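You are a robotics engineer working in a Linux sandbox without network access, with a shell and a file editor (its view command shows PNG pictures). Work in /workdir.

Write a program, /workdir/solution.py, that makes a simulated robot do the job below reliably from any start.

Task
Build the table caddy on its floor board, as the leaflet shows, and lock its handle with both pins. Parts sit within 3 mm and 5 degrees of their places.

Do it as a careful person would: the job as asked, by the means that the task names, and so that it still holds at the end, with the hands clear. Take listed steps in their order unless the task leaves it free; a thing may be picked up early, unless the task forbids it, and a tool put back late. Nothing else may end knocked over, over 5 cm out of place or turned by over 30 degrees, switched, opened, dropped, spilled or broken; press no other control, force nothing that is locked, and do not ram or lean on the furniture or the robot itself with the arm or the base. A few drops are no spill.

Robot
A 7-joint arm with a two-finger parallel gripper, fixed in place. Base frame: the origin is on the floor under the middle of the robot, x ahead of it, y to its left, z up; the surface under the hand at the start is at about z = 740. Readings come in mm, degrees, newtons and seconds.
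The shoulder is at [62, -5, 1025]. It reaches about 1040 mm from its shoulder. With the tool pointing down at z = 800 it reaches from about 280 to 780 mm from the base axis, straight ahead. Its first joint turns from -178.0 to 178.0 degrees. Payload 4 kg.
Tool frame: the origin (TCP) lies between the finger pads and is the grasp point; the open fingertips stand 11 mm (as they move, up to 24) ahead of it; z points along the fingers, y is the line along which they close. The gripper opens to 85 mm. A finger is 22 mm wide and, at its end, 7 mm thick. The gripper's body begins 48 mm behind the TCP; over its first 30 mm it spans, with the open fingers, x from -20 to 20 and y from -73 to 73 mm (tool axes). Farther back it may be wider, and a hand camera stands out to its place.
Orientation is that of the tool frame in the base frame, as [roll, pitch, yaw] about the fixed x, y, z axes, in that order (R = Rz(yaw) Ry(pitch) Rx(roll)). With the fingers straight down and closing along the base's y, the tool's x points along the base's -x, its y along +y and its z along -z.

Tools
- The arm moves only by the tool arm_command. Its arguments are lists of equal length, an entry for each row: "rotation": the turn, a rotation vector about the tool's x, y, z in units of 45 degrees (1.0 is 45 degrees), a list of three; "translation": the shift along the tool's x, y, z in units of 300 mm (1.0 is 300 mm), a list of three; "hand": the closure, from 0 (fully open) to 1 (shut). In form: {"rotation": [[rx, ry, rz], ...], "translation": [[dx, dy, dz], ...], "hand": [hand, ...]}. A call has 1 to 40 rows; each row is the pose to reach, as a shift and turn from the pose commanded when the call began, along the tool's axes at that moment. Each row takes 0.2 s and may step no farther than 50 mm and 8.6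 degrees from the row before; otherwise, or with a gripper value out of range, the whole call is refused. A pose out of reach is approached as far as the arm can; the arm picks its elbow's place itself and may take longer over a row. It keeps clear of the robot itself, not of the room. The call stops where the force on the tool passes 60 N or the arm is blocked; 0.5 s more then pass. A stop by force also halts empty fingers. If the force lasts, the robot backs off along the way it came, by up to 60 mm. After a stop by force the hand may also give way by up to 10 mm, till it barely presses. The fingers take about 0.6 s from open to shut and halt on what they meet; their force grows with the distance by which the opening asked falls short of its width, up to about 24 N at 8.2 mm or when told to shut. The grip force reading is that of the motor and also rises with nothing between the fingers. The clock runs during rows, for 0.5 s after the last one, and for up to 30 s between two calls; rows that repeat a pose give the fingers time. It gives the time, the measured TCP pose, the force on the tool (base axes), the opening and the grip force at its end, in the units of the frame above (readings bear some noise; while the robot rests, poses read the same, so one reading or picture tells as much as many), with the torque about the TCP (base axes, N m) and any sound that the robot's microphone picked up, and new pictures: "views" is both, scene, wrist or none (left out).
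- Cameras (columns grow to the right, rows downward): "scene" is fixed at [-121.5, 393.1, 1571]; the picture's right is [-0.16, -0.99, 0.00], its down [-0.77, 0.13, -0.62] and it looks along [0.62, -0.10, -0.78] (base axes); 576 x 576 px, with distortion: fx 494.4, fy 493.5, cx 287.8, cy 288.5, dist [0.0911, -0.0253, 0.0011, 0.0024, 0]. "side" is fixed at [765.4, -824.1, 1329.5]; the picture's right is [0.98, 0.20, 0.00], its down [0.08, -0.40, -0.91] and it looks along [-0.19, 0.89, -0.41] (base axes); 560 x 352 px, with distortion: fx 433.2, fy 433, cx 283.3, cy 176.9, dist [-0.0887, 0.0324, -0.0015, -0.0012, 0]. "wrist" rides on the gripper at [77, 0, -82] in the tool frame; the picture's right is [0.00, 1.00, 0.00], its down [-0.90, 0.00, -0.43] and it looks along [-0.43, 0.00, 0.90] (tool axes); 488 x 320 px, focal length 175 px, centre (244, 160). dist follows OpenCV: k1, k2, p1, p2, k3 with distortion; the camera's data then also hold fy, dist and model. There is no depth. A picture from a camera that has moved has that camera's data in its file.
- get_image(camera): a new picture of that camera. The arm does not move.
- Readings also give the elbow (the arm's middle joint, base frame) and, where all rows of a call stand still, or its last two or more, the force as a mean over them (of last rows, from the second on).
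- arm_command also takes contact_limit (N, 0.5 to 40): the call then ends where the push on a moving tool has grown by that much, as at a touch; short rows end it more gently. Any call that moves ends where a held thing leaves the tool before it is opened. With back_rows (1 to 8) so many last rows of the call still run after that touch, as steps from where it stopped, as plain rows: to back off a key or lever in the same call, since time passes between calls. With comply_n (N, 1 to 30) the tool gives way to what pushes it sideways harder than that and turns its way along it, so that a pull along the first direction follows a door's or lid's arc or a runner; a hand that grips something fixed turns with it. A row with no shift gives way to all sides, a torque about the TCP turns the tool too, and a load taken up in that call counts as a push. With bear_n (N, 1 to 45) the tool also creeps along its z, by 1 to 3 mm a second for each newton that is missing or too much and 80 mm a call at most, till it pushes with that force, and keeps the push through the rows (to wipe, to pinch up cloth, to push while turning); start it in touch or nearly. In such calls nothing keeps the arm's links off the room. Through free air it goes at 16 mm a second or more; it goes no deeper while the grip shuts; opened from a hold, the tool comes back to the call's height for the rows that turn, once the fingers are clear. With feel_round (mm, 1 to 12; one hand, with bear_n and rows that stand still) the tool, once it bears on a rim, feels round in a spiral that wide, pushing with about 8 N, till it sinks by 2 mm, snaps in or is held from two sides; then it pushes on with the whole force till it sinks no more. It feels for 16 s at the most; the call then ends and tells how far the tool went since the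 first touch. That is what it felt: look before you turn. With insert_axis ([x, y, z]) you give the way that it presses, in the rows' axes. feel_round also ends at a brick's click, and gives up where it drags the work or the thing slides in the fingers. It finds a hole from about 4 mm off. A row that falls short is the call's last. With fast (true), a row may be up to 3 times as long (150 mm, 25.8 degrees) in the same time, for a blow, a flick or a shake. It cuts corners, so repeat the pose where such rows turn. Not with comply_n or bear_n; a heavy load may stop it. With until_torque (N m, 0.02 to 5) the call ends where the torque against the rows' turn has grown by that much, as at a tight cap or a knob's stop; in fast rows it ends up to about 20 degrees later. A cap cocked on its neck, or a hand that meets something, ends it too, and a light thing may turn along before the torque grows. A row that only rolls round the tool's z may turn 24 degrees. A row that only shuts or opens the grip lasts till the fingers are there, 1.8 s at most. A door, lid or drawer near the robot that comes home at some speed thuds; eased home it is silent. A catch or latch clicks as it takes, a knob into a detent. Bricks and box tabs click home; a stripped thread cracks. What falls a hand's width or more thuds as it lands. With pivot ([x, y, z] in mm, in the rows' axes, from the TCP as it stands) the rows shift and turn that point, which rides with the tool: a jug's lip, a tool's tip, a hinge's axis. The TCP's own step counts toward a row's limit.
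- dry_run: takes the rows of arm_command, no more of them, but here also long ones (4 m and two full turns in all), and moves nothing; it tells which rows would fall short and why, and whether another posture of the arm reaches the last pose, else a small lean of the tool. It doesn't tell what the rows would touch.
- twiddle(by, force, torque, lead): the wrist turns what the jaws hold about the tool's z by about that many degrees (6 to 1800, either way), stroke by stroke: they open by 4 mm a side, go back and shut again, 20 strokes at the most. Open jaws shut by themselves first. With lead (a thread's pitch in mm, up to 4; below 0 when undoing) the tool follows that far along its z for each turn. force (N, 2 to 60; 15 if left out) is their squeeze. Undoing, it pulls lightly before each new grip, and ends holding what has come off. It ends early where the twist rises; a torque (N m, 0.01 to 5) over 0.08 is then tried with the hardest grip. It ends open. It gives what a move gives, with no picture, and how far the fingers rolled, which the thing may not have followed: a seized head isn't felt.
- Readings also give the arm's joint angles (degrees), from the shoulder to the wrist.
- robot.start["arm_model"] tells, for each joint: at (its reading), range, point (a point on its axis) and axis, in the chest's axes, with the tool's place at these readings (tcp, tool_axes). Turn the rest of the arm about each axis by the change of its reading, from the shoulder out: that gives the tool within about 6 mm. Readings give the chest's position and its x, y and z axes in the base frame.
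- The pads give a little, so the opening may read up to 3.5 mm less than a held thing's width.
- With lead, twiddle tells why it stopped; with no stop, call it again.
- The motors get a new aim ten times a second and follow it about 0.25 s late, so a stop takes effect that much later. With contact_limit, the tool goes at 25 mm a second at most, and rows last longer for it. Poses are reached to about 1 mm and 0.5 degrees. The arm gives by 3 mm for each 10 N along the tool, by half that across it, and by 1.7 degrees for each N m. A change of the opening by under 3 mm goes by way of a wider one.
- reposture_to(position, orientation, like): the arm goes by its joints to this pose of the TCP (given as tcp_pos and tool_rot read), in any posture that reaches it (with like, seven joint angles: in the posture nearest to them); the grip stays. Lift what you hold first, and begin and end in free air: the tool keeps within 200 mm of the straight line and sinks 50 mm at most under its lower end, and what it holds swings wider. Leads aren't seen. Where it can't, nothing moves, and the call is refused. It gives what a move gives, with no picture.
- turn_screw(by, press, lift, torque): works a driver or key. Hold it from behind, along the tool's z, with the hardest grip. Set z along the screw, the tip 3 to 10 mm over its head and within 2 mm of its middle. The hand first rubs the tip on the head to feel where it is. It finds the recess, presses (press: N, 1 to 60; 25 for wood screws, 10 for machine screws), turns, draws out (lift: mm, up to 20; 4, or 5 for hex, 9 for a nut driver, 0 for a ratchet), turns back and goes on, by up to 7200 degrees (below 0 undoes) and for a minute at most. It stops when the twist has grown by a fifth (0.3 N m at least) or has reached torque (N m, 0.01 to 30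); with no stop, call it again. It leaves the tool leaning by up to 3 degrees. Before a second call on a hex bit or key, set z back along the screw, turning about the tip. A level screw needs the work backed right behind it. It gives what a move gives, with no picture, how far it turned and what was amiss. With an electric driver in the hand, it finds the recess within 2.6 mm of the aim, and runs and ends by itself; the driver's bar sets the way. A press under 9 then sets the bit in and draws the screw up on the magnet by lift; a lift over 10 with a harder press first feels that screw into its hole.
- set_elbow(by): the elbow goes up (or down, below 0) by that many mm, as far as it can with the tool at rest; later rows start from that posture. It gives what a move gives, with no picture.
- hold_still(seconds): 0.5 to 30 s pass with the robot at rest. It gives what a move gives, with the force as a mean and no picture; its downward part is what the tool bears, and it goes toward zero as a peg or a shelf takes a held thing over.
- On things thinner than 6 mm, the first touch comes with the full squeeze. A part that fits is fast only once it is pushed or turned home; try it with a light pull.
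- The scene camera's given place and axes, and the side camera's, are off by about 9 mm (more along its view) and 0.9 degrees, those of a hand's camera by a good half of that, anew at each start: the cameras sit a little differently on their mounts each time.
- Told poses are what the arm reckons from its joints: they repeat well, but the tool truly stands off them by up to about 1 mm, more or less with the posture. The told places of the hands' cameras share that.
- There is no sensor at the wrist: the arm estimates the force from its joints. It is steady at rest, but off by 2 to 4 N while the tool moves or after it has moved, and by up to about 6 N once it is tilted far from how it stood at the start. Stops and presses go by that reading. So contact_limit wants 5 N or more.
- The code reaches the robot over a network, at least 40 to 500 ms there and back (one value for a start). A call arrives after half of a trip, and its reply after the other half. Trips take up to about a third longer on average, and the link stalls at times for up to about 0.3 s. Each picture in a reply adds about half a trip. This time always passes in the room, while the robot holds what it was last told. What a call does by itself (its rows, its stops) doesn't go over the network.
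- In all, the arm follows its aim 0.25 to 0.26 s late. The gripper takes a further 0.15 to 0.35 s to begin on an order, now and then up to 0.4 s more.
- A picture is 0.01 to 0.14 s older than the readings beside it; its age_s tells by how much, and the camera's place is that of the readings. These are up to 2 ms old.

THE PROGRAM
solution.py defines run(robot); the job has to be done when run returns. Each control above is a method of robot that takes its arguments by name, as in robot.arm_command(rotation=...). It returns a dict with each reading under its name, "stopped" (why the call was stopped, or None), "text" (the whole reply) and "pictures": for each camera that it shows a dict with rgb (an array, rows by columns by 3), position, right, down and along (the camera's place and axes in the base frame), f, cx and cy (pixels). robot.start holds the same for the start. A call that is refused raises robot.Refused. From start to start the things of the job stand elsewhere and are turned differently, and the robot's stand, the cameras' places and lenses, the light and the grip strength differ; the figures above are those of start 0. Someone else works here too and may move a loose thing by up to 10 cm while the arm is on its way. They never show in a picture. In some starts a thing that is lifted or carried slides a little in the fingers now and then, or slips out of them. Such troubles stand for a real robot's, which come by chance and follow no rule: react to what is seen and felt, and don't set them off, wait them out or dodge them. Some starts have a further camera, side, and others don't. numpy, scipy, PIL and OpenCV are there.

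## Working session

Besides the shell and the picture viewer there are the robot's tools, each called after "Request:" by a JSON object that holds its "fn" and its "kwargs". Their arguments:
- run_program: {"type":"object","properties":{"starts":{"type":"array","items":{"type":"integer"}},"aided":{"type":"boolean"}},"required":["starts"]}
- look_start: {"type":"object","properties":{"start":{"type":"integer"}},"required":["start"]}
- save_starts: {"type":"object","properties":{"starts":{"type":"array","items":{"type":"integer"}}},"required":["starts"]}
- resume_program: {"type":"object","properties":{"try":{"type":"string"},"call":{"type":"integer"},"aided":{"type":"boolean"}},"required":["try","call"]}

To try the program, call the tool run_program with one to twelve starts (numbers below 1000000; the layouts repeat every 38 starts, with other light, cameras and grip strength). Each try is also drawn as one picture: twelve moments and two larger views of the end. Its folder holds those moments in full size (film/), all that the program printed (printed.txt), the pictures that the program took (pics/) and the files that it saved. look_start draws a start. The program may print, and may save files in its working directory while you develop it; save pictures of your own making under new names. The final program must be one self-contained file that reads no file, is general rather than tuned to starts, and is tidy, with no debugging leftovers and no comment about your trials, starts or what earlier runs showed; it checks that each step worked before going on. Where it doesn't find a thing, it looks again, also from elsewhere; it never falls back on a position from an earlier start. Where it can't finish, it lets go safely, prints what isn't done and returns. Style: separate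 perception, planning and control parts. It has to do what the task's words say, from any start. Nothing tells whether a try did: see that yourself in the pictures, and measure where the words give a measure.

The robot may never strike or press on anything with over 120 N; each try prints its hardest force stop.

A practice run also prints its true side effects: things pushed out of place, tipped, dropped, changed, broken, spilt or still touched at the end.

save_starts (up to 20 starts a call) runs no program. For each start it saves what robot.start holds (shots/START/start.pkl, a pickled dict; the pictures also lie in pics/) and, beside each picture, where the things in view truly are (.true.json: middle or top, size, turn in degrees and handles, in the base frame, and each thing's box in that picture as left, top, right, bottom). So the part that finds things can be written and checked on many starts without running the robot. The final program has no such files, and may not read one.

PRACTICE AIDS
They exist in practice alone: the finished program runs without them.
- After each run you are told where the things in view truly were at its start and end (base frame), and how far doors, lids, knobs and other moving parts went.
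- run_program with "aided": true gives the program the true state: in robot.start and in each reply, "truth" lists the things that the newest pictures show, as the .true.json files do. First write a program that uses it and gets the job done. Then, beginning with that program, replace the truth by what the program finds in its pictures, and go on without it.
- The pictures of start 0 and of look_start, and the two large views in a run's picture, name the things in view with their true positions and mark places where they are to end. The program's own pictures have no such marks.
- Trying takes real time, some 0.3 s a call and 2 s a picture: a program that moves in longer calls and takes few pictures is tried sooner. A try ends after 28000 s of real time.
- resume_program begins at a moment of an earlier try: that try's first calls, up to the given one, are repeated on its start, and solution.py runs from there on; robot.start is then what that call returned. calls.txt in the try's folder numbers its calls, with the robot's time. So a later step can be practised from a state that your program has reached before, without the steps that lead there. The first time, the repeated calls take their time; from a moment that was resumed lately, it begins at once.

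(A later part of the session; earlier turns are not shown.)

View /workdir/v/m0.png

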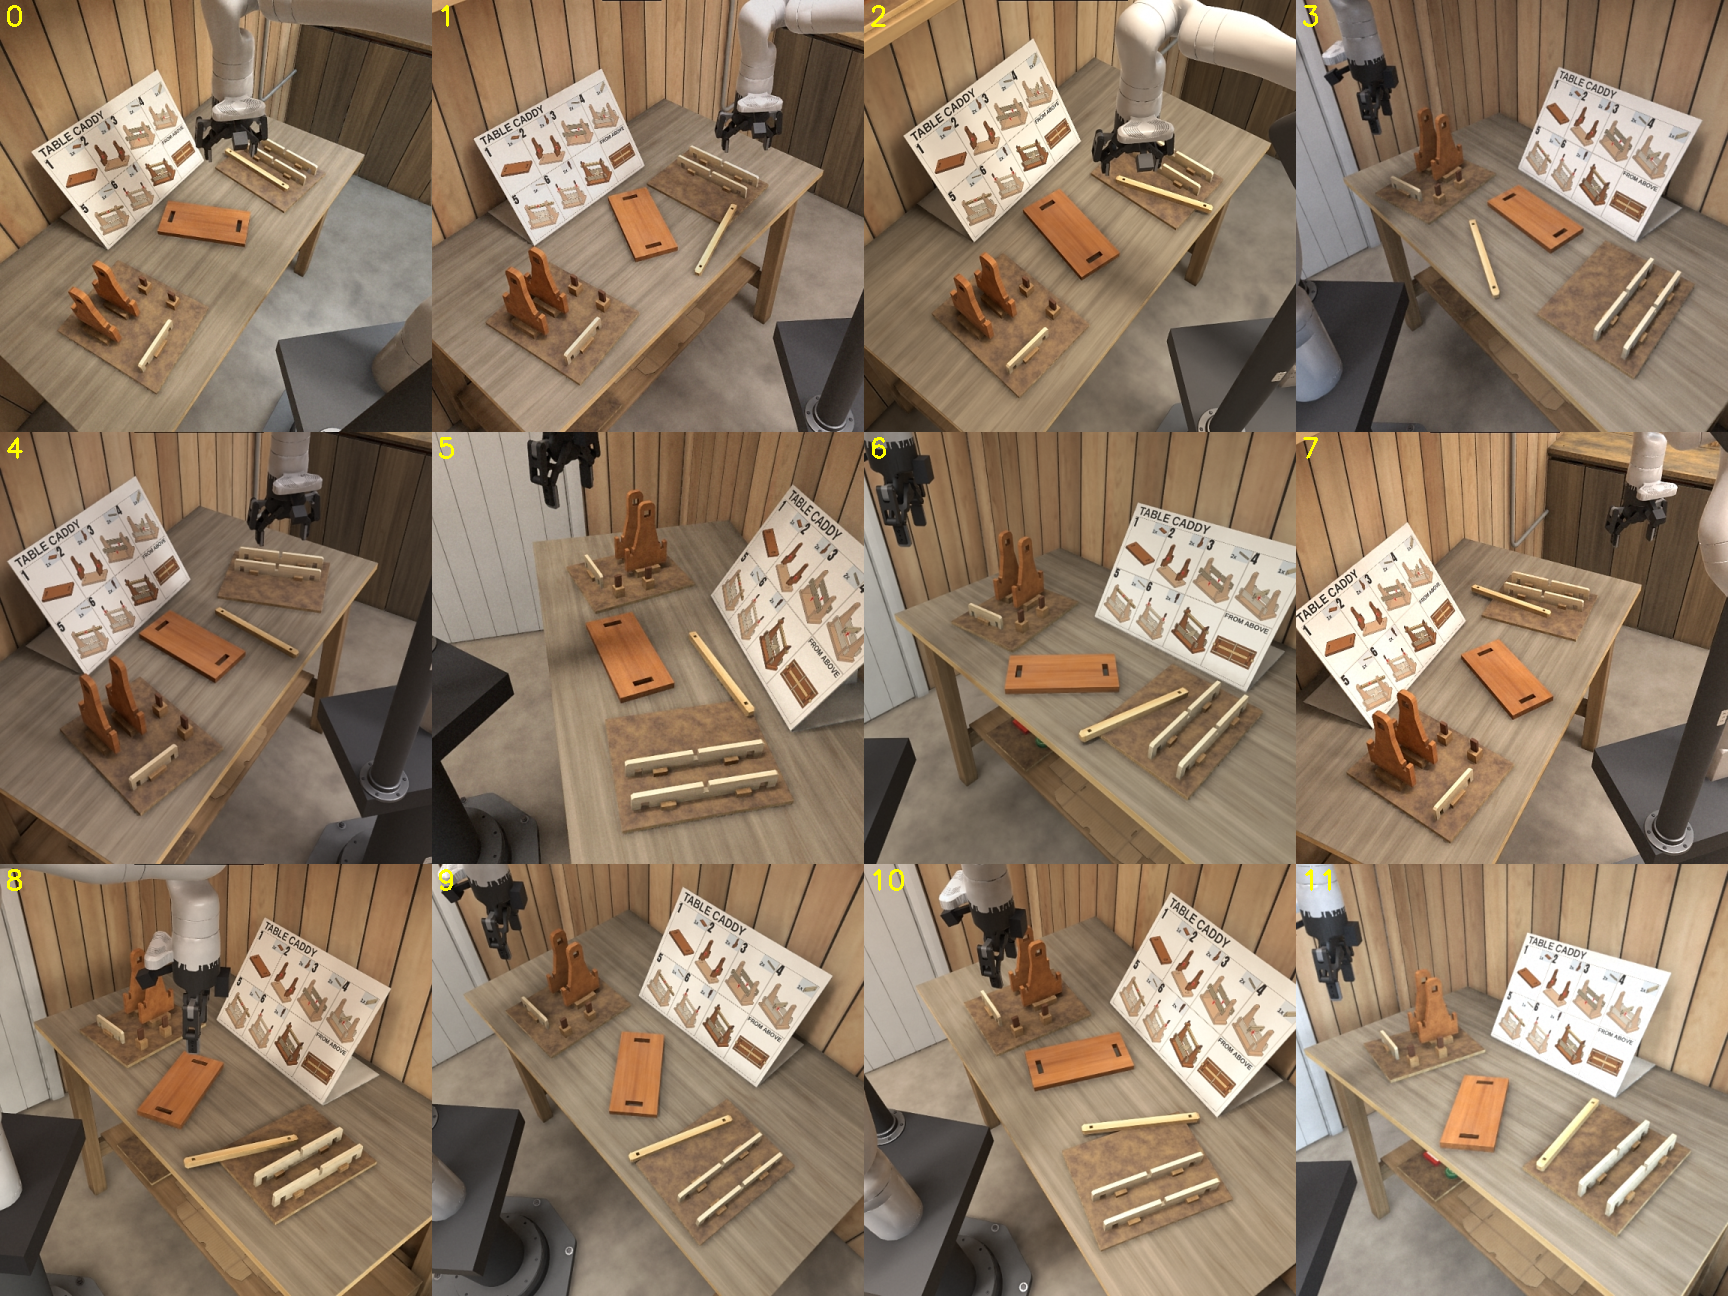

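View /workdir/v/m12.png

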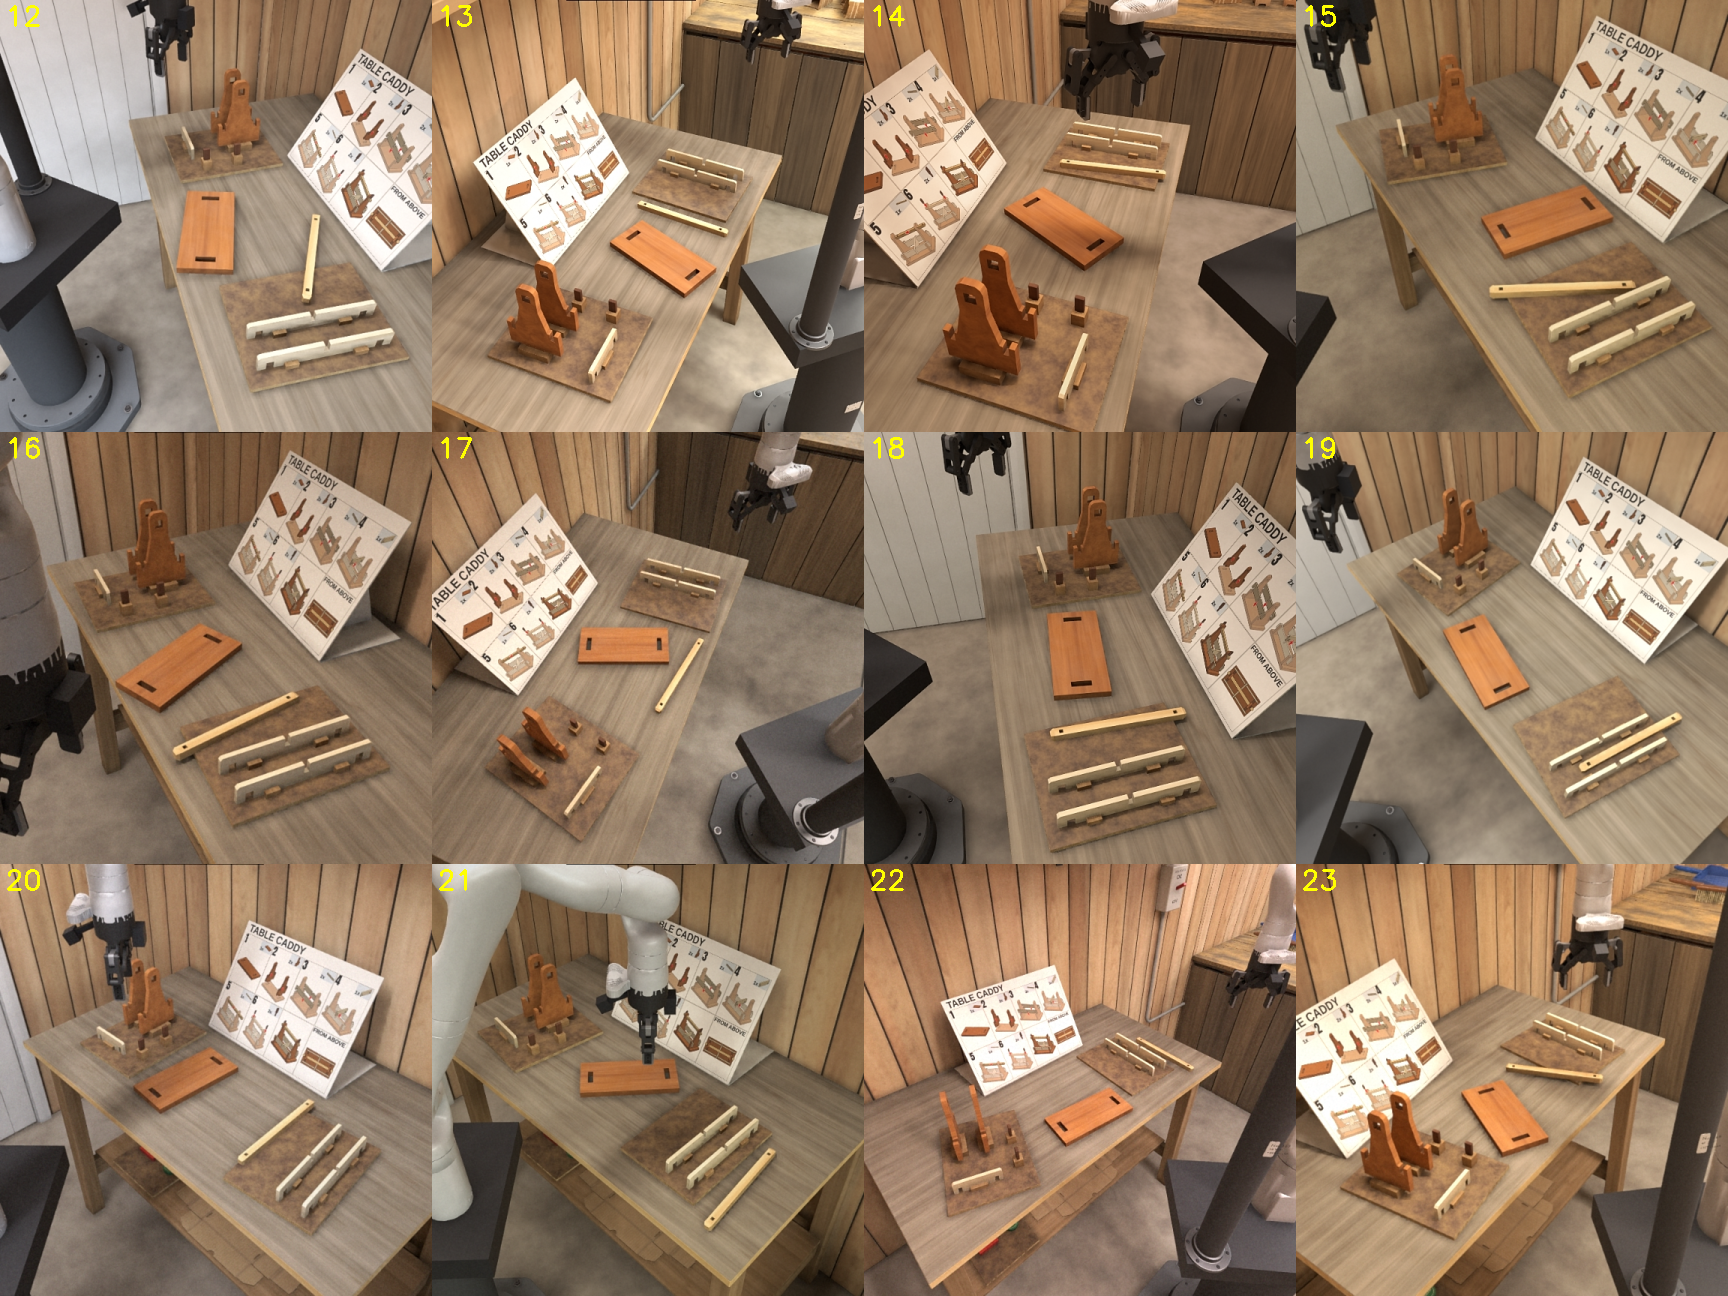

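View /workdir/v/m24.png

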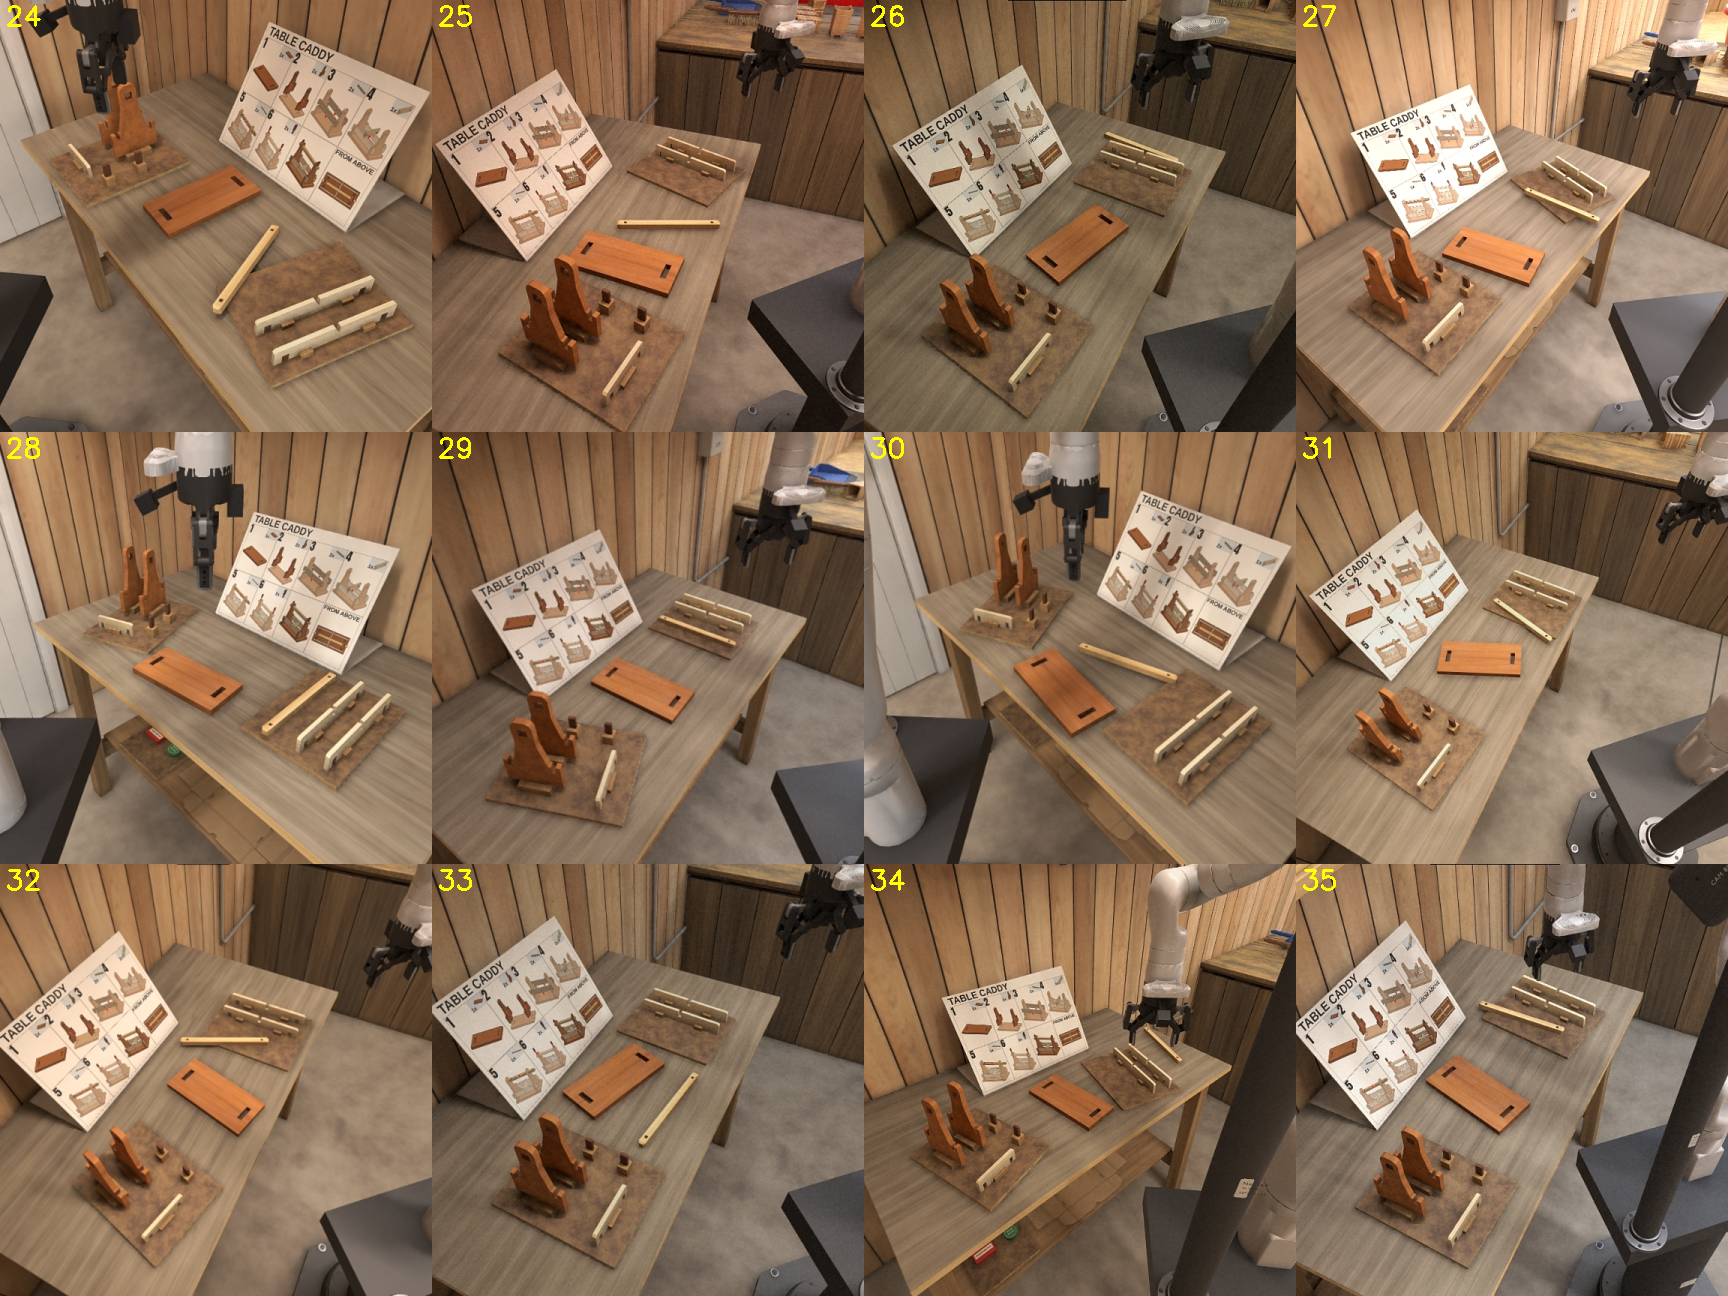

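```bash
cd /workdir; cat > tl.py <<'E'
import json,pickle,glob,numpy as np
def start(i): return pickle.load(open(f'/workdir/shots/{i}/start.pkl','rb'))
def truth(i):
    T={}
    for f in glob.glob(f'/workdir/shots/{i}/pics/*.true.json'):
        for t in json.load(open(f))['things']:
            T[(t['name'],tuple(t['centre']))]=t
    R={}
    for k in sorted(T): R.setdefault(k[0],[]).append(T[k])
    return R
E
python3 - <<'E'
from tl import *
for i in range(38):
    T=truth(i)
    f=lambda t:'(%4d,%4d,%4d|%d)'%(t['centre'][0],t['centre'][1],t['yaw'],t['tilt'])
    print(i,'F',f(T['caddy floor'][0]),'H',f(T['handle bar'][0]),'E',f(T['end board'][0]),'R',f(T['side rail'][1]),'L',[f(t) for t in T.get('caddy leaflet',[])], set(tuple(t['size']) for n in T for t in T[n] if n not in('parts board','caddy leaflet')).__len__(), sum(len(v) for v in T.values()))
S=set()
for i in range(38):
    T=truth(i)
    for n in T:
        for t in T[n]: S.add((n,tuple(t['size'])))
print(sorted(S))
E
```

```text
0 F ( 510, 331,  70|0) H ( 686, 148,-144|0) E ( 244, 601,  51|0) R ( 727,  45,  37|0) L ['( 683, 514, -45|0)'] 6 12
1 F ( 490, 497,-164|0) H ( 413, 310, 150|3) E ( 185, 759,  52|0) R ( 682, 253,  46|0) L [] 6 10
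2 F ( 434, 400,  29|0) H ( 516, 156,  60|0) E ( 220, 629,  40|0) R ( 633, 102,  42|0) L [] 6 11
3 F ( 441, 439, -47|0) H ( 327, 297, -71|0) E ( 143, 648,  56|0) R ( 675, 141,  53|0) L [] 6 10
4 F ( 386, 458,-141|0) H ( 395, 299,  36|0) E ( 147, 684,  31|0) R ( 651, 159,  64|0) L [] 6 10
5 F ( 338, 386, -37|0) H ( 524, 437, 142|3) E ( 157, 706,  57|0) R ( 619, 175,  42|0) L [] 6 10
6 F ( 443, 392,-178|0) H ( 591, 262,  29|0) E ( 293, 716,  55|0) R ( 726, 204,  46|0) L [] 6 10
7 F ( 425, 328,  13|0) H ( 698, 221,  41|0) E ( 222, 632,  36|0) R ( 718,  94,  49|0) L [] 6 10
8 F ( 371, 345,  73|0) H ( 529, 153,-157|0) E ( 208, 650,  50|0) R ( 687, 103,  41|0) L [] 6 10
9 F ( 433, 339,  89|0) H ( 546, 163,-153|0) E ( 212, 612,  47|0) R ( 668,  57,  42|0) L [] 6 10
10 F ( 314, 431,  27|0) H ( 481, 282,-161|0) E ( 135, 651,  43|0) R ( 542, 113,  33|0) L ['( 566, 558, -47|0)'] 6 11
11 F ( 406, 357, -99|0) H ( 603, 272,-126|0) E ( 255, 709,  31|0) R ( 720, 151,  45|0) L [] 6 10
12 F ( 394, 233, 116|0) H ( 617, 264, 104|4) E ( 266, 593,  45|0) R ( 707,  63,  42|0) L [] 6 10
13 F ( 249, 382,-154|0) H ( 360, 284,  42|0) E (  84, 711,  48|0) R ( 532, 144,  43|0) L [] 6 10
14 F ( 380, 406,  16|0) H ( 496, 212,  50|0) E ( 137, 661,  42|0) R ( 612, 127,  44|0) L [] 6 10
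15 F ( 498, 484,  38|0) H ( 554, 308,-164|0) E ( 220, 752,  29|0) R ( 675, 236,  39|0) L [] 6 10
16 F ( 381, 508,-111|0) H ( 533, 377,-129|0) E ( 198, 804,  42|0) R ( 657, 305,  41|0) L [] 6 9
17 F ( 498, 384,  68|0) H ( 361, 279, -52|0) E ( 258, 694,  35|0) R ( 676, 128,  48|0) L [] 6 10
18 F ( 413, 404, -51|0) H ( 580, 285,  44|0) E ( 250, 715,  46|0) R ( 668, 161,  48|0) L [] 6 10
19 F ( 390, 403, -55|0) H ( 723, 232,-145|0) E ( 252, 768,  53|0) R ( 691, 172,  35|0) L [] 6 10
20 F ( 413, 440,-139|0) H ( 627, 252,-132|0) E ( 272, 689,  47|0) R ( 732, 120,  52|0) L [] 6 10
21 F ( 414, 360,   3|0) H ( 647,  21,-130|0) E ( 170, 628,  37|0) R ( 619,  98,  45|0) L ['( 577, 549, -45|0)'] 6 11
22 F ( 305, 420, -52|0) H ( 630, 163,-136|0) E ( 162, 755,  25|0) R ( 619, 252,  43|0) L [] 6 10
23 F ( 427, 359,-163|0) H ( 566, 209,-116|7) E ( 239, 611,  53|0) R ( 739, 100,  39|0) L [] 6 10
24 F ( 427, 460,  42|0) H ( 545, 278,-112|6) E ( 195, 652,  43|0) R ( 697, 146,  32|0) L [] 6 10
25 F ( 361, 413,  44|0) H ( 433, 269,  66|0) E ( 201, 616,  35|0) R ( 662,  51,  28|0) L [] 6 10
26 F ( 432, 277, 120|0) H ( 748,  -3,-140|90) E ( 242, 549,  40|0) R ( 679,  12,  45|0) L [] 6 10
27 F ( 344, 467,  57|0) H ( 511, 250,-135|0) E ( 207, 707,  47|0) R ( 642, 154,  27|0) L [] 6 10
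28 F ( 337, 343, -38|0) H ( 585, 255,  47|0) E ( 160, 679,  65|0) R ( 679, 168,  47|0) L [] 6 10
29 F ( 435, 451,-133|0) H ( 637, 259,  47|0) E ( 202, 691,  69|0) R ( 731, 171,  47|0) L [] 6 10
30 F ( 305, 308, -51|0) H ( 446, 397, 153|2) E ( 115, 663,  72|0) R ( 619, 169,  45|0) L [] 6 10
31 F ( 519, 400,  68|0) H ( 620, 234,  26|0) E ( 321, 693,  39|0) R ( 738, 112,  41|0) L [] 6 9
32 F ( 519, 349,  32|0) H ( 681, 269,  71|0) E ( 343, 642,  32|0) R ( 754, 109,  46|0) L [] 6 10
33 F ( 560, 457, 118|0) H ( 431, 361, 129|0) E ( 286, 675,  45|0) R ( 757, 183,  42|0) L [] 6 9
34 F ( 440, 415,  53|0) H ( 780, 113,-156|0) E ( 200, 684,  61|0) R ( 618, 177,  31|0) L [] 6 10
35 F ( 390, 383,-150|0) H ( 598, 195,-135|0) E ( 146, 614,  42|0) R ( 642,  71,  38|0) L ['( 577, 549, -45|0)'] 6 11
36 F ( 471, 404, 129|0) H ( 546, 194,-130|0) E ( 208, 633,  53|0) R ( 689,  94,  63|0) L ['( 655, 512, -46|0)'] 6 11
37 F ( 481, 422,  58|0) H ( 740, 196,  45|0) E ( 201, 764,  38|0) R ( 689, 240,  45|0) L [] 6 10
[('caddy floor', (240.0, 112.0, 16.0)), ('caddy leaflet', (420.0, 193.0, 265.0)), ('end board', (112.0, 12.0, 186.0)), ('handle bar', (250.0, 16.0, 16.0)), ('locking pin', (8.0, 16.0, 56.0)), ('parts board', (210.0, 270.0, 21.0)), ('parts board', (210.0, 270.0, 35.0)), ('short divider', (112.0, 8.0, 36.0)), ('side rail', (232.0, 8.0, 36.0))]
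```

```bash
cd /workdir; cat > solution.py <<'E'
import numpy as np, pickle, os, time
from scipy.spatial.transform import Rotation as Rot
def pose(r): return np.array(r['tcp_pos']), Rot.from_euler('xyz',r['tool_rot'],degrees=True).as_matrix()
def down(yaw,pitch=0):
    c,s=np.cos(np.radians(yaw)),np.sin(np.radians(yaw))
    return np.array([[c,s,0],[s,-c,0],[0,0,-1.]]).T@Rot.from_euler('y',pitch,degrees=True).as_matrix()
CAM=np.array([77,0,-82.]); ALONG=np.array([-0.4293,0,0.9032])
def run(robot):
    st={'r':robot.start}; log=[]
    print(os.getcwd(), os.listdir('.'))
    def move(p,R,hand=0,views='none',**k):
        p0,R0=pose(st['r']); d=R0.T@(np.array(p)-p0); w=Rot.from_matrix(R0.T@R).as_rotvec(degrees=True)
        n=int(max(np.linalg.norm(d)/30,np.linalg.norm(w)/5.5))+2
        u=np.arange(1,n+1)/n; u=0.5*u+0.5*(u*u*(3-2*u))
        r=robot.arm_command(rotation=(u[:,None]*w/45).tolist(),translation=(u[:,None]*d/300).tolist(),hand=[hand]*n,views=views,**k)
        st['r']=r; p1,R1=pose(r)
        print('move',np.round(p,1),'err',np.round(p1-p,1),np.round(Rot.from_matrix(R1@R.T).as_rotvec(degrees=True),2),r['stopped'],r['joint angles'],r['force'],r['time'])
        if views!='none': log.append(r)
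        return r
    def look(tgt,yaw,pitch,dist):
        R=down(yaw,pitch); p=np.array(tgt)-R@ALONG*dist-R@CAM
        r=move(p,R); 
        r=robot.get_image(camera='wrist'); log.append(r); print(r.get('tcp_pos'), st['r']['tcp_pos'])
        return r
    T={}
    for t in robot.start['truth']: T.setdefault(t['name'],[]).append(t)
    print(robot.start['truth'])
    r=robot.reposture_to(position=[400,300,1050],orientation=[180,0,180],like=[40,20,0,80,0,80,140]); st['r']=r; print(r['text'])
    r=robot.dry_run(rotation=[[0,0,0],[0,0,0]],translation=[[-0.5,0,0],[-2,0,0]],hand=[0,0]); print(r)
    # leaflet
    c=np.array([683,514,873.]); n=np.array([-0.7071,-0.7071,0])
    a=np.array([0.7071,-0.7071,0])
    for off in (-110,0,110):
        look(c+a*off+np.array([0,0,0]),-150,-40,215) if False else None
    F=np.array(T['caddy floor'][0]['centre'])+[0,0,8]; u=np.array([np.cos(np.radians(70)),np.sin(np.radians(70)),0])
    look(F,160,0,300)
    print(st['r']['text']); print(log[-1].keys())
    look(F,160,0,200)
    look(F+u*96,160,0,150)
    look(F-u*96,160,0,150)
    look(F-u*96,70,0,150)
    look(F,70,0,200)
    look(F,-20,0,200)
    look(F-u*96,-20,0,150)
    look(F,-110,0,200)
    move([450,300,1000],down(-110))
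    look([692,91,767],-53,0,220)
    look([692,91,767],-53,0,150)
    look([686,148,767],37,0,200)
    look([686,148,767],127,0,220)
    look([686,148,767],127,-25,200)
    look([686-70,148-53,767],127,-25,160)
    move([450,300,1000],down(127))
    look([305,469,779],51,0,200)
    look([280,438,779],51,0,150)
    look([186,480,767],51,0,160)
    look([280,438,779],-39,0,150)
    move([330,400,1000],down(-39))
    look([295,560,845],-39,0,260)
    look([295,560,845],-39,-25,240)
    look([295,560,845],-39,-40,220)
    move([330,400,1050],down(-39))
    pickle.dump(log,open('log.pkl','wb'))
E
python3 -c "
import solution as s; print(s.down(0,-25).round(2))"
```

```text
[[ 0.91  0.   -0.42]
 [ 0.   -1.    0.  ]
 [-0.42  0.   -0.91]]
```

```bash
cd /workdir; python3 - <<'E'
s=open('solution.py').read()
s=s.replace("""    look([305,469,779],51,0,200)
    look([280,438,779],51,0,150)
    look([186,480,767],51,0,160)
    look([280,438,779],-39,0,150)
    move([330,400,1000],down(-39))
""","""    move([300,380,1000],down(-39))
    look([305,469,779],-39,-25,190)
    look([280,438,779],-39,-25,150)
    move([300,380,1000],down(-39))
    move([186,430,1000],down(51))
    look([186,470,767],51,0,180)
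    move([186,430,1000],down(51))
    move([330,400,1000],down(-39))
""")
s=s.replace("""    for off in (-110,0,110):
        look(c+a*off+np.array([0,0,0]),-150,-40,215) if False else None
""","""    for off in (-100,100):
        look(c+a*off+n*40,-135,-30,230)
    move([450,300,1050],down(-135))
    r=robot.reposture_to(position=[400,300,1050],orientation=[180,0,160],like=[40,20,0,80,0,80,120]); st['r']=r
""")
s=s.replace("    # leaflet\n","    r=robot.reposture_to(position=[400,300,1050],orientation=[180,0,-125],like=[40,20,0,80,0,80,-165]); st['r']=r\n")
open('solution.py','w').write(s)
E
```

```text
(no output)
```

Request:
{"fn": "run_program", "kwargs": {"starts": [0], "aided": true}}

```text
start 0: the program ran to its end; ended at 125 s after 59 calls; force stops 0; side effects: none; picture: runs/003_start0/film.png
truly, at the start (base frame, mm): caddy floor middle [510.0, 331.0, 748.0], turned 70.0 degrees; end board middle [244.0, 601.0, 845.0], turned 51.0 degrees; side rail middle [692.0, 91.0, 767.0], turned 37.0 degrees; end board middle [295.0, 560.0, 845.0], turned 51.0 degrees; side rail middle [727.0, 45.0, 767.0], turned 37.0 degrees; short divider middle [186.0, 480.0, 767.0], turned -39.0 degrees; handle bar middle [686.0, 148.0, 757.0], turned -144.0 degrees; locking pin middle [280.0, 438.0, 779.0], turned -39.0 degrees; locking pin middle [330.0, 500.0, 779.0], turned -39.0 degrees; caddy leaflet middle [683.0, 514.0, 873.0], turned -45.0 degrees; parts board middle [683.0, 103.0, 750.0], turned -53.0 degrees; parts board middle [263.0, 528.0, 757.0], turned -39.0 degrees
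truly, at the end (base frame, mm): caddy floor middle [510.0, 331.0, 748.0], turned 70.0 degrees; end board middle [244.0, 601.0, 845.0], turned 51.0 degrees; side rail middle [692.0, 91.0, 767.0], turned 37.0 degrees; end board middle [295.0, 560.0, 845.0], turned 51.0 degrees; side rail middle [727.0, 45.0, 767.0], turned 37.0 degrees; short divider middle [186.0, 480.0, 767.0], turned -39.0 degrees; handle bar middle [686.0, 148.0, 757.0], turned -144.0 degrees; locking pin middle [280.0, 438.0, 779.0], turned -39.0 degrees; locking pin middle [330.0, 500.0, 779.0], turned -39.0 degrees; parts board middle [263.0, 528.0, 757.0], turned -39.0 degrees; caddy leaflet middle [683.0, 514.0, 873.0], turned -45.0 degrees
2] [-0.3, -1.8, -0.7] 78.7
None [692.9, 153.5, 865.7]
move [675.5 161.9 883.7] err [ 0.7 -0.7 -0. ] [ 0.28 -0.04  0.4 ] None [20.9, 52.9, 16.3, 53.9, -13.7, 74.7, 120.1] [-1.0, -0.1, -0.7] 83.1
None [676.2, 161.2, 883.7]
move [656.1 187.7 852.7] err [ 0.2 -0.3  0. ] [ 0.05  0.27 -0.28] None [44.2, 52.8, 31.0, 70.7, 0.0, 55.8, 101.4] [-1.1, 0.2, 0.3] 85.1
None [656.3, 187.4, 852.7]
move [604.6 110.1 827.2] err [-0.9  0.3 -0.1] [-0.03 -0.13 -0.26] None [43.5, 46.4, 31.4, 92.4, 3.2, 39.0, 102.3] [-0.6, -0.1, -0.1] 87.0
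None [603.7, 110.4, 827.1]
move [ 450  300 1000] err [-0.8 -0.4 -0.5] [-0.36 -0.02  0.2 ] None [51.4, 27.6, 22.0, 80.4, -10.0, 74.2, 98.3] [-0.7, -1.8, 0.4] 90.0
move [ 300  380 1000] err [-0.6 -0.6  0.4] [ 0.22 -0.05  0.1 ] None [97.6, 30.3, 63.3, 90.3, -27.8, 76.5, -69.8] [-1.0, -0.7, 1.1] 97.0
move [337.6 442.6 858.3] err [0.1 0.2 0.3] [ 0.2  -0.04 -0.18] None [67.9, 47.2, 42.9, 89.1, -56.9, 74.5, -45.4] [-0.9, -0.3, 0.7] 99.1
None [337.7, 442.8, 858.6]
move [288.7 431.  832.8] err [-0.3 -0.4 -0.1] [ 0.2  -0.04  0.22] None [72.6, 45.6, 42.2, 99.4, -59.8, 67.9, -40.9] [-0.1, -1.5, -0.5] 100.5
None [288.4, 430.6, 832.7]
move [ 300  380 1000] err [0.6 1.2 0.9] [-0.14 -0.01 -0.1 ] None [97.1, 30.7, 63.1, 89.5, -27.7, 77.1, -70.1] [-0.1, -0.9, -2.0] 102.7
move [ 186  430 1000] err [ 0.7 -0.2 -0.8] [-0.16  0.13  0.2 ] None [94.5, 22.7, 30.6, 89.5, -12.0, 71.3, -10.7] [-1.4, -0.9, 0.7] 106.9
move [186.2 470.2 847.6] err [ 0.2 -0.8  0.2] [-0.23  0.19  0.1 ] None [91.0, 37.9, 25.6, 95.2, -19.9, 51.7, -6.5] [-1.0, 0.5, -1.3] 109.0
None [186.4, 469.4, 847.8]
move [ 186  430 1000] err [-1.2  0.4 -0.1] [ 0.13  0.16 -0.  ] None [95.5, 22.6, 31.7, 89.6, -12.5, 71.2, -10.6] [-0.3, 0.4, -1.6] 111.4
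move [ 330  400 1000] err [-0.5 -0.5  0.8] [-0.11 -0.3  -0.2 ] None [88.3, 32.0, 53.9, 83.2, -25.7, 77.7, -72.4] [-0.8, 0.1, -0.1] 115.6
move [321.9 538.2 997.8] err [-0.  -0.9 -0.2] [ 0.08 -0.06 -0.1 ] None [83.1, 47.2, 49.1, 53.9, -33.7, 90.6, -84.6] [-0.3, 0.2, 0.9] 117.5
None [321.9, 537.3, 997.6]
move [357.6 509.3 956.1] err [-0.1  1.5  0.5] [ 0.14 -0.11  0.22] None [64.7, 46.0, 37.7, 66.1, -50.1, 86.2, -64.6] [-0.3, -0.9, -1.4] 119.5
None [357.5, 510.8, 956.6]
move [363.7 504.4 923.2] err [ 0.3 -1.1  1. ] [ 0.06  0.08 -0.1 ] None [54.6, 50.7, 31.6, 69.7, -60.6, 88.8, -53.6] [0.6, -1.2, -0.2] 121.1
None [364.0, 503.3, 924.2]
move [ 330  400 1050] err [-0.2  0.8 -1.8] [ 0.05  0.22 -0.3 ] None [86.0, 29.4, 51.4, 76.3, -22.9, 84.9, -75.6] [-1.8, 0.5, 0.2] 124.5
```

```bash
cd /workdir; ls runs/003_start0 runs/003_start0/pics | head -60; head -c 5000 runs/003_start0/printed.txt | cut -c1-700; head runs/003_start0/calls.txt
```

```text
runs/003_start0:
calls.txt
film
film.png
log.pkl
pics
printed.txt
solution.py

runs/003_start0/pics:
000_scene.json
000_scene.png
000_side.json
000_side.png
000_wrist.json
000_wrist.png
006_wrist.json
006_wrist.png
009_wrist.json
009_wrist.png
014_wrist.json
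014_wrist.png
016_wrist.json
016_wrist.png
019_wrist.json
019_wrist.png
021_wrist.json
021_wrist.png
024_wrist.json
024_wrist.png
026_wrist.json
026_wrist.png
029_wrist.json
029_wrist.png
031_wrist.json
031_wrist.png
034_wrist.json
034_wrist.png
038_wrist.json
038_wrist.png
040_wrist.json
040_wrist.png
043_wrist.json
043_wrist.png
045_wrist.json
045_wrist.png
048_wrist.json
048_wrist.png
050_wrist.json
050_wrist.png
055_wrist.json
055_wrist.png
057_wrist.json
057_wrist.png
063_wrist.json
063_wrist.png
068_wrist.json
068_wrist.png
070_wrist.json
070_wrist.png
/workdir/runs/003_start0 ['.link', 'solution.py', 'printed.txt', 'pics']
[{'name': 'caddy floor', 'centre': [510.0, 331.0, 748.0], 'size': [240.0, 112.0, 16.0], 'yaw': 70.0, 'tilt': 0, 'foot_top_z': [740.0, 756.0]}, {'name': 'end board', 'centre': [244.0, 601.0, 845.0], 'size': [112.0, 12.0, 186.0], 'yaw': 51.0, 'tilt': 0, 'foot_top_z': [751.0, 938.0]}, {'name': 'side rail', 'centre': [692.0, 91.0, 767.0], 'size': [232.0, 8.0, 36.0], 'yaw': 37.0, 'tilt': 0, 'foot_top_z': [749.0, 785.0]}, {'name': 'end board', 'centre': [295.0, 560.0, 845.0], 'size': [112.0, 12.0, 186.0], 'yaw': 51.0, 'tilt': 0, 'foot_top_z': [751.0, 938.0]}, {'name': 'side rail', 'centre': [727.0, 45.0, 767.0], 'size': [232.0, 8.0, 36.0], 'yaw': 37.0, 'tilt': 0, 'foot_top_z': [749.0, 785.0]}, {'n
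time: 1.5
tcp_pos: [399.7, 300.2, 1050.6]
tool_rot: [-179.8, 0.1, -179.9]
force: [0.1, 0.1, 0.7]
wrist_torque: [0.01, -0.07, -0.07]
width: 85.1
grip_force: 0.1
joint angles: [39.3, 20.2, -3.1, 80.7, 1.3, 79.1, 137.6]
elbow: [176.0, 87.9, 1420.0]
chest position: [0.0, 0.0, 1024.9]
chest axes: [[1.0, 0.0, 0.0], [0.0, 1.0, 0.0], [0.0, 0.0, 1.0]]
{'stopped': None, 'text': 'would fall short: row 2 (row 2: the arm is stretched; short by 359.0 mm and 0.0 degrees; no clear posture reaches the last pose from here)', 'would fall short': 'row 2 (row 2: the arm is stretched; short by 359.0 mm and 0.0 degrees; no clear posture reaches the last pose from here)', 'truth': [{'name': 'caddy floor', 'centre': [510.0, 331.0, 748.0], 'size': [240.0, 112.0, 16.0], 'yaw': 70.0, 'tilt': 0, 'foot_top_z': [740.0, 756.0]}, {'name': 'end board', 'centre': [244.0, 601.0, 845.0], 'size': [112.0, 12.0, 186.0], 'yaw': 51.0, 'tilt': 0, 'foot_top_z': [751.0, 938.0]}, {'name': 'side rail', 'centre': [692.0, 91.0, 767.0], 'size': [232.0, 8.0, 36.0], 'yaw': 37.0, '
move [526.2 498.7 971. ] err [-0.2 -0.7 -0.9] [-0.21  0.21  0.1 ] None [61.9, 36.3, 25.2, 80.0, -24.0, 38.1, -164.7] [0.5, -0.7, 0.5] 20.4
None [526.0, 498.0, 970.1]
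move [667.7 357.2 971. ] err [-0.2  0.4 -0. ] [0.19 0.05 0.  ] None [35.7, 39.2, 17.6, 73.1, -31.3, 44.0, -141.6] [-0.4, -1.1, -0.2] 22.9
None [667.5, 357.6, 971.0]
move [ 450  300 1050] err [ 0.3 -0.2  0.1] [ 0.28 -0.28 -0.2 ] None [53.7, 26.1, 26.9, 74.0, -11.7, 82.2, -162.9] [-0.7, -1.8, -0.1] 25.6
move [461.3 348.7 945. ] err [-0.   0.1  0.7] [0.26 0.12 0.3 ] None [40.1, 34.7, -1.0, 77.0, 0.3, 68.3, 119.2] [-0.8, -0.1, -0.5] 42.4
None [461.3, 348.8, 945.7]
time: 42.4
tcp_pos: [461.3, 348.8, 945.7]
tool_rot: [179.8, -0.2, 160.3]
force: [-0.8, -0.1, -0.5]
wrist_torque: [0.03, -0.14, -0.06]
width: 85.1
grip_force: 0.0
joint angles: [40.1, 34.7, -1.0, 77.0, 0.3, 68.3, 119.2]
elbow: [245.9, 150.0, 1371.2]
joints allow a turn about the tool's z of: [340.0, -100.0]
chest position: [0.0, 0.0, 1024.9]
chest axes: [[1.0, 0.0,
1 1.5 s reposture_to
2 1.7 s dry_run
3 17.8 s reposture_to
4 20.4 s arm_command
5 20.5 s get_image
6 22.9 s arm_command
7 23.1 s get_image
8 25.6 s arm_command
9 40.5 s reposture_to
10 42.4 s arm_command
```

```bash
cd /workdir; cat > sheet.py <<'E'
import cv2,numpy as np
def sheet(ims,out,cols=2,s=2,rgb=True,labels=None):
    L=[]
    for k,im in enumerate(ims):
        im=np.ascontiguousarray(im[...,::-1] if rgb else im)
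        if s!=1: im=cv2.resize(im,None,fx=s,fy=s,interpolation=cv2.INTER_CUBIC if s>1 else cv2.INTER_AREA)
        cv2.putText(im,str(labels[k] if labels else k),(4,18),0,0.6,(0,255,255),2); L.append(im)
    H=max(i.shape[0] for i in L); W=max(i.shape[1] for i in L)
    L=[cv2.copyMakeBorder(i,0,H-i.shape[0],0,W-i.shape[1],0) for i in L]
    while len(L)%cols: L.append(L[0]*0)
    cv2.imwrite(out,np.vstack([np.hstack(L[r:r+cols]) for r in range(0,len(L),cols)]))
E
python3 - <<'E'
import pickle
from sheet import *
L=pickle.load(open('runs/003_start0/log.pkl','rb'))
print(len(L), L[0].keys(), L[0]['text'], L[0]['pictures']['wrist'].keys())
ims=[l['pictures']['wrist']['rgb'] for l in L]
sheet([i[::-1,::-1] for i in ims[:2]],'v/a.png',1,3)
sheet(ims[2:],'v/b.png',4,1,labels=list(range(2,30)))
E
```

```text
23 dict_keys(['stopped', 'text', 'taken', 'truth', 'pictures']) taken dict_keys(['position', 'right', 'down', 'along', 'f', 'cx', 'cy', 'age_s', 'rgb'])
```

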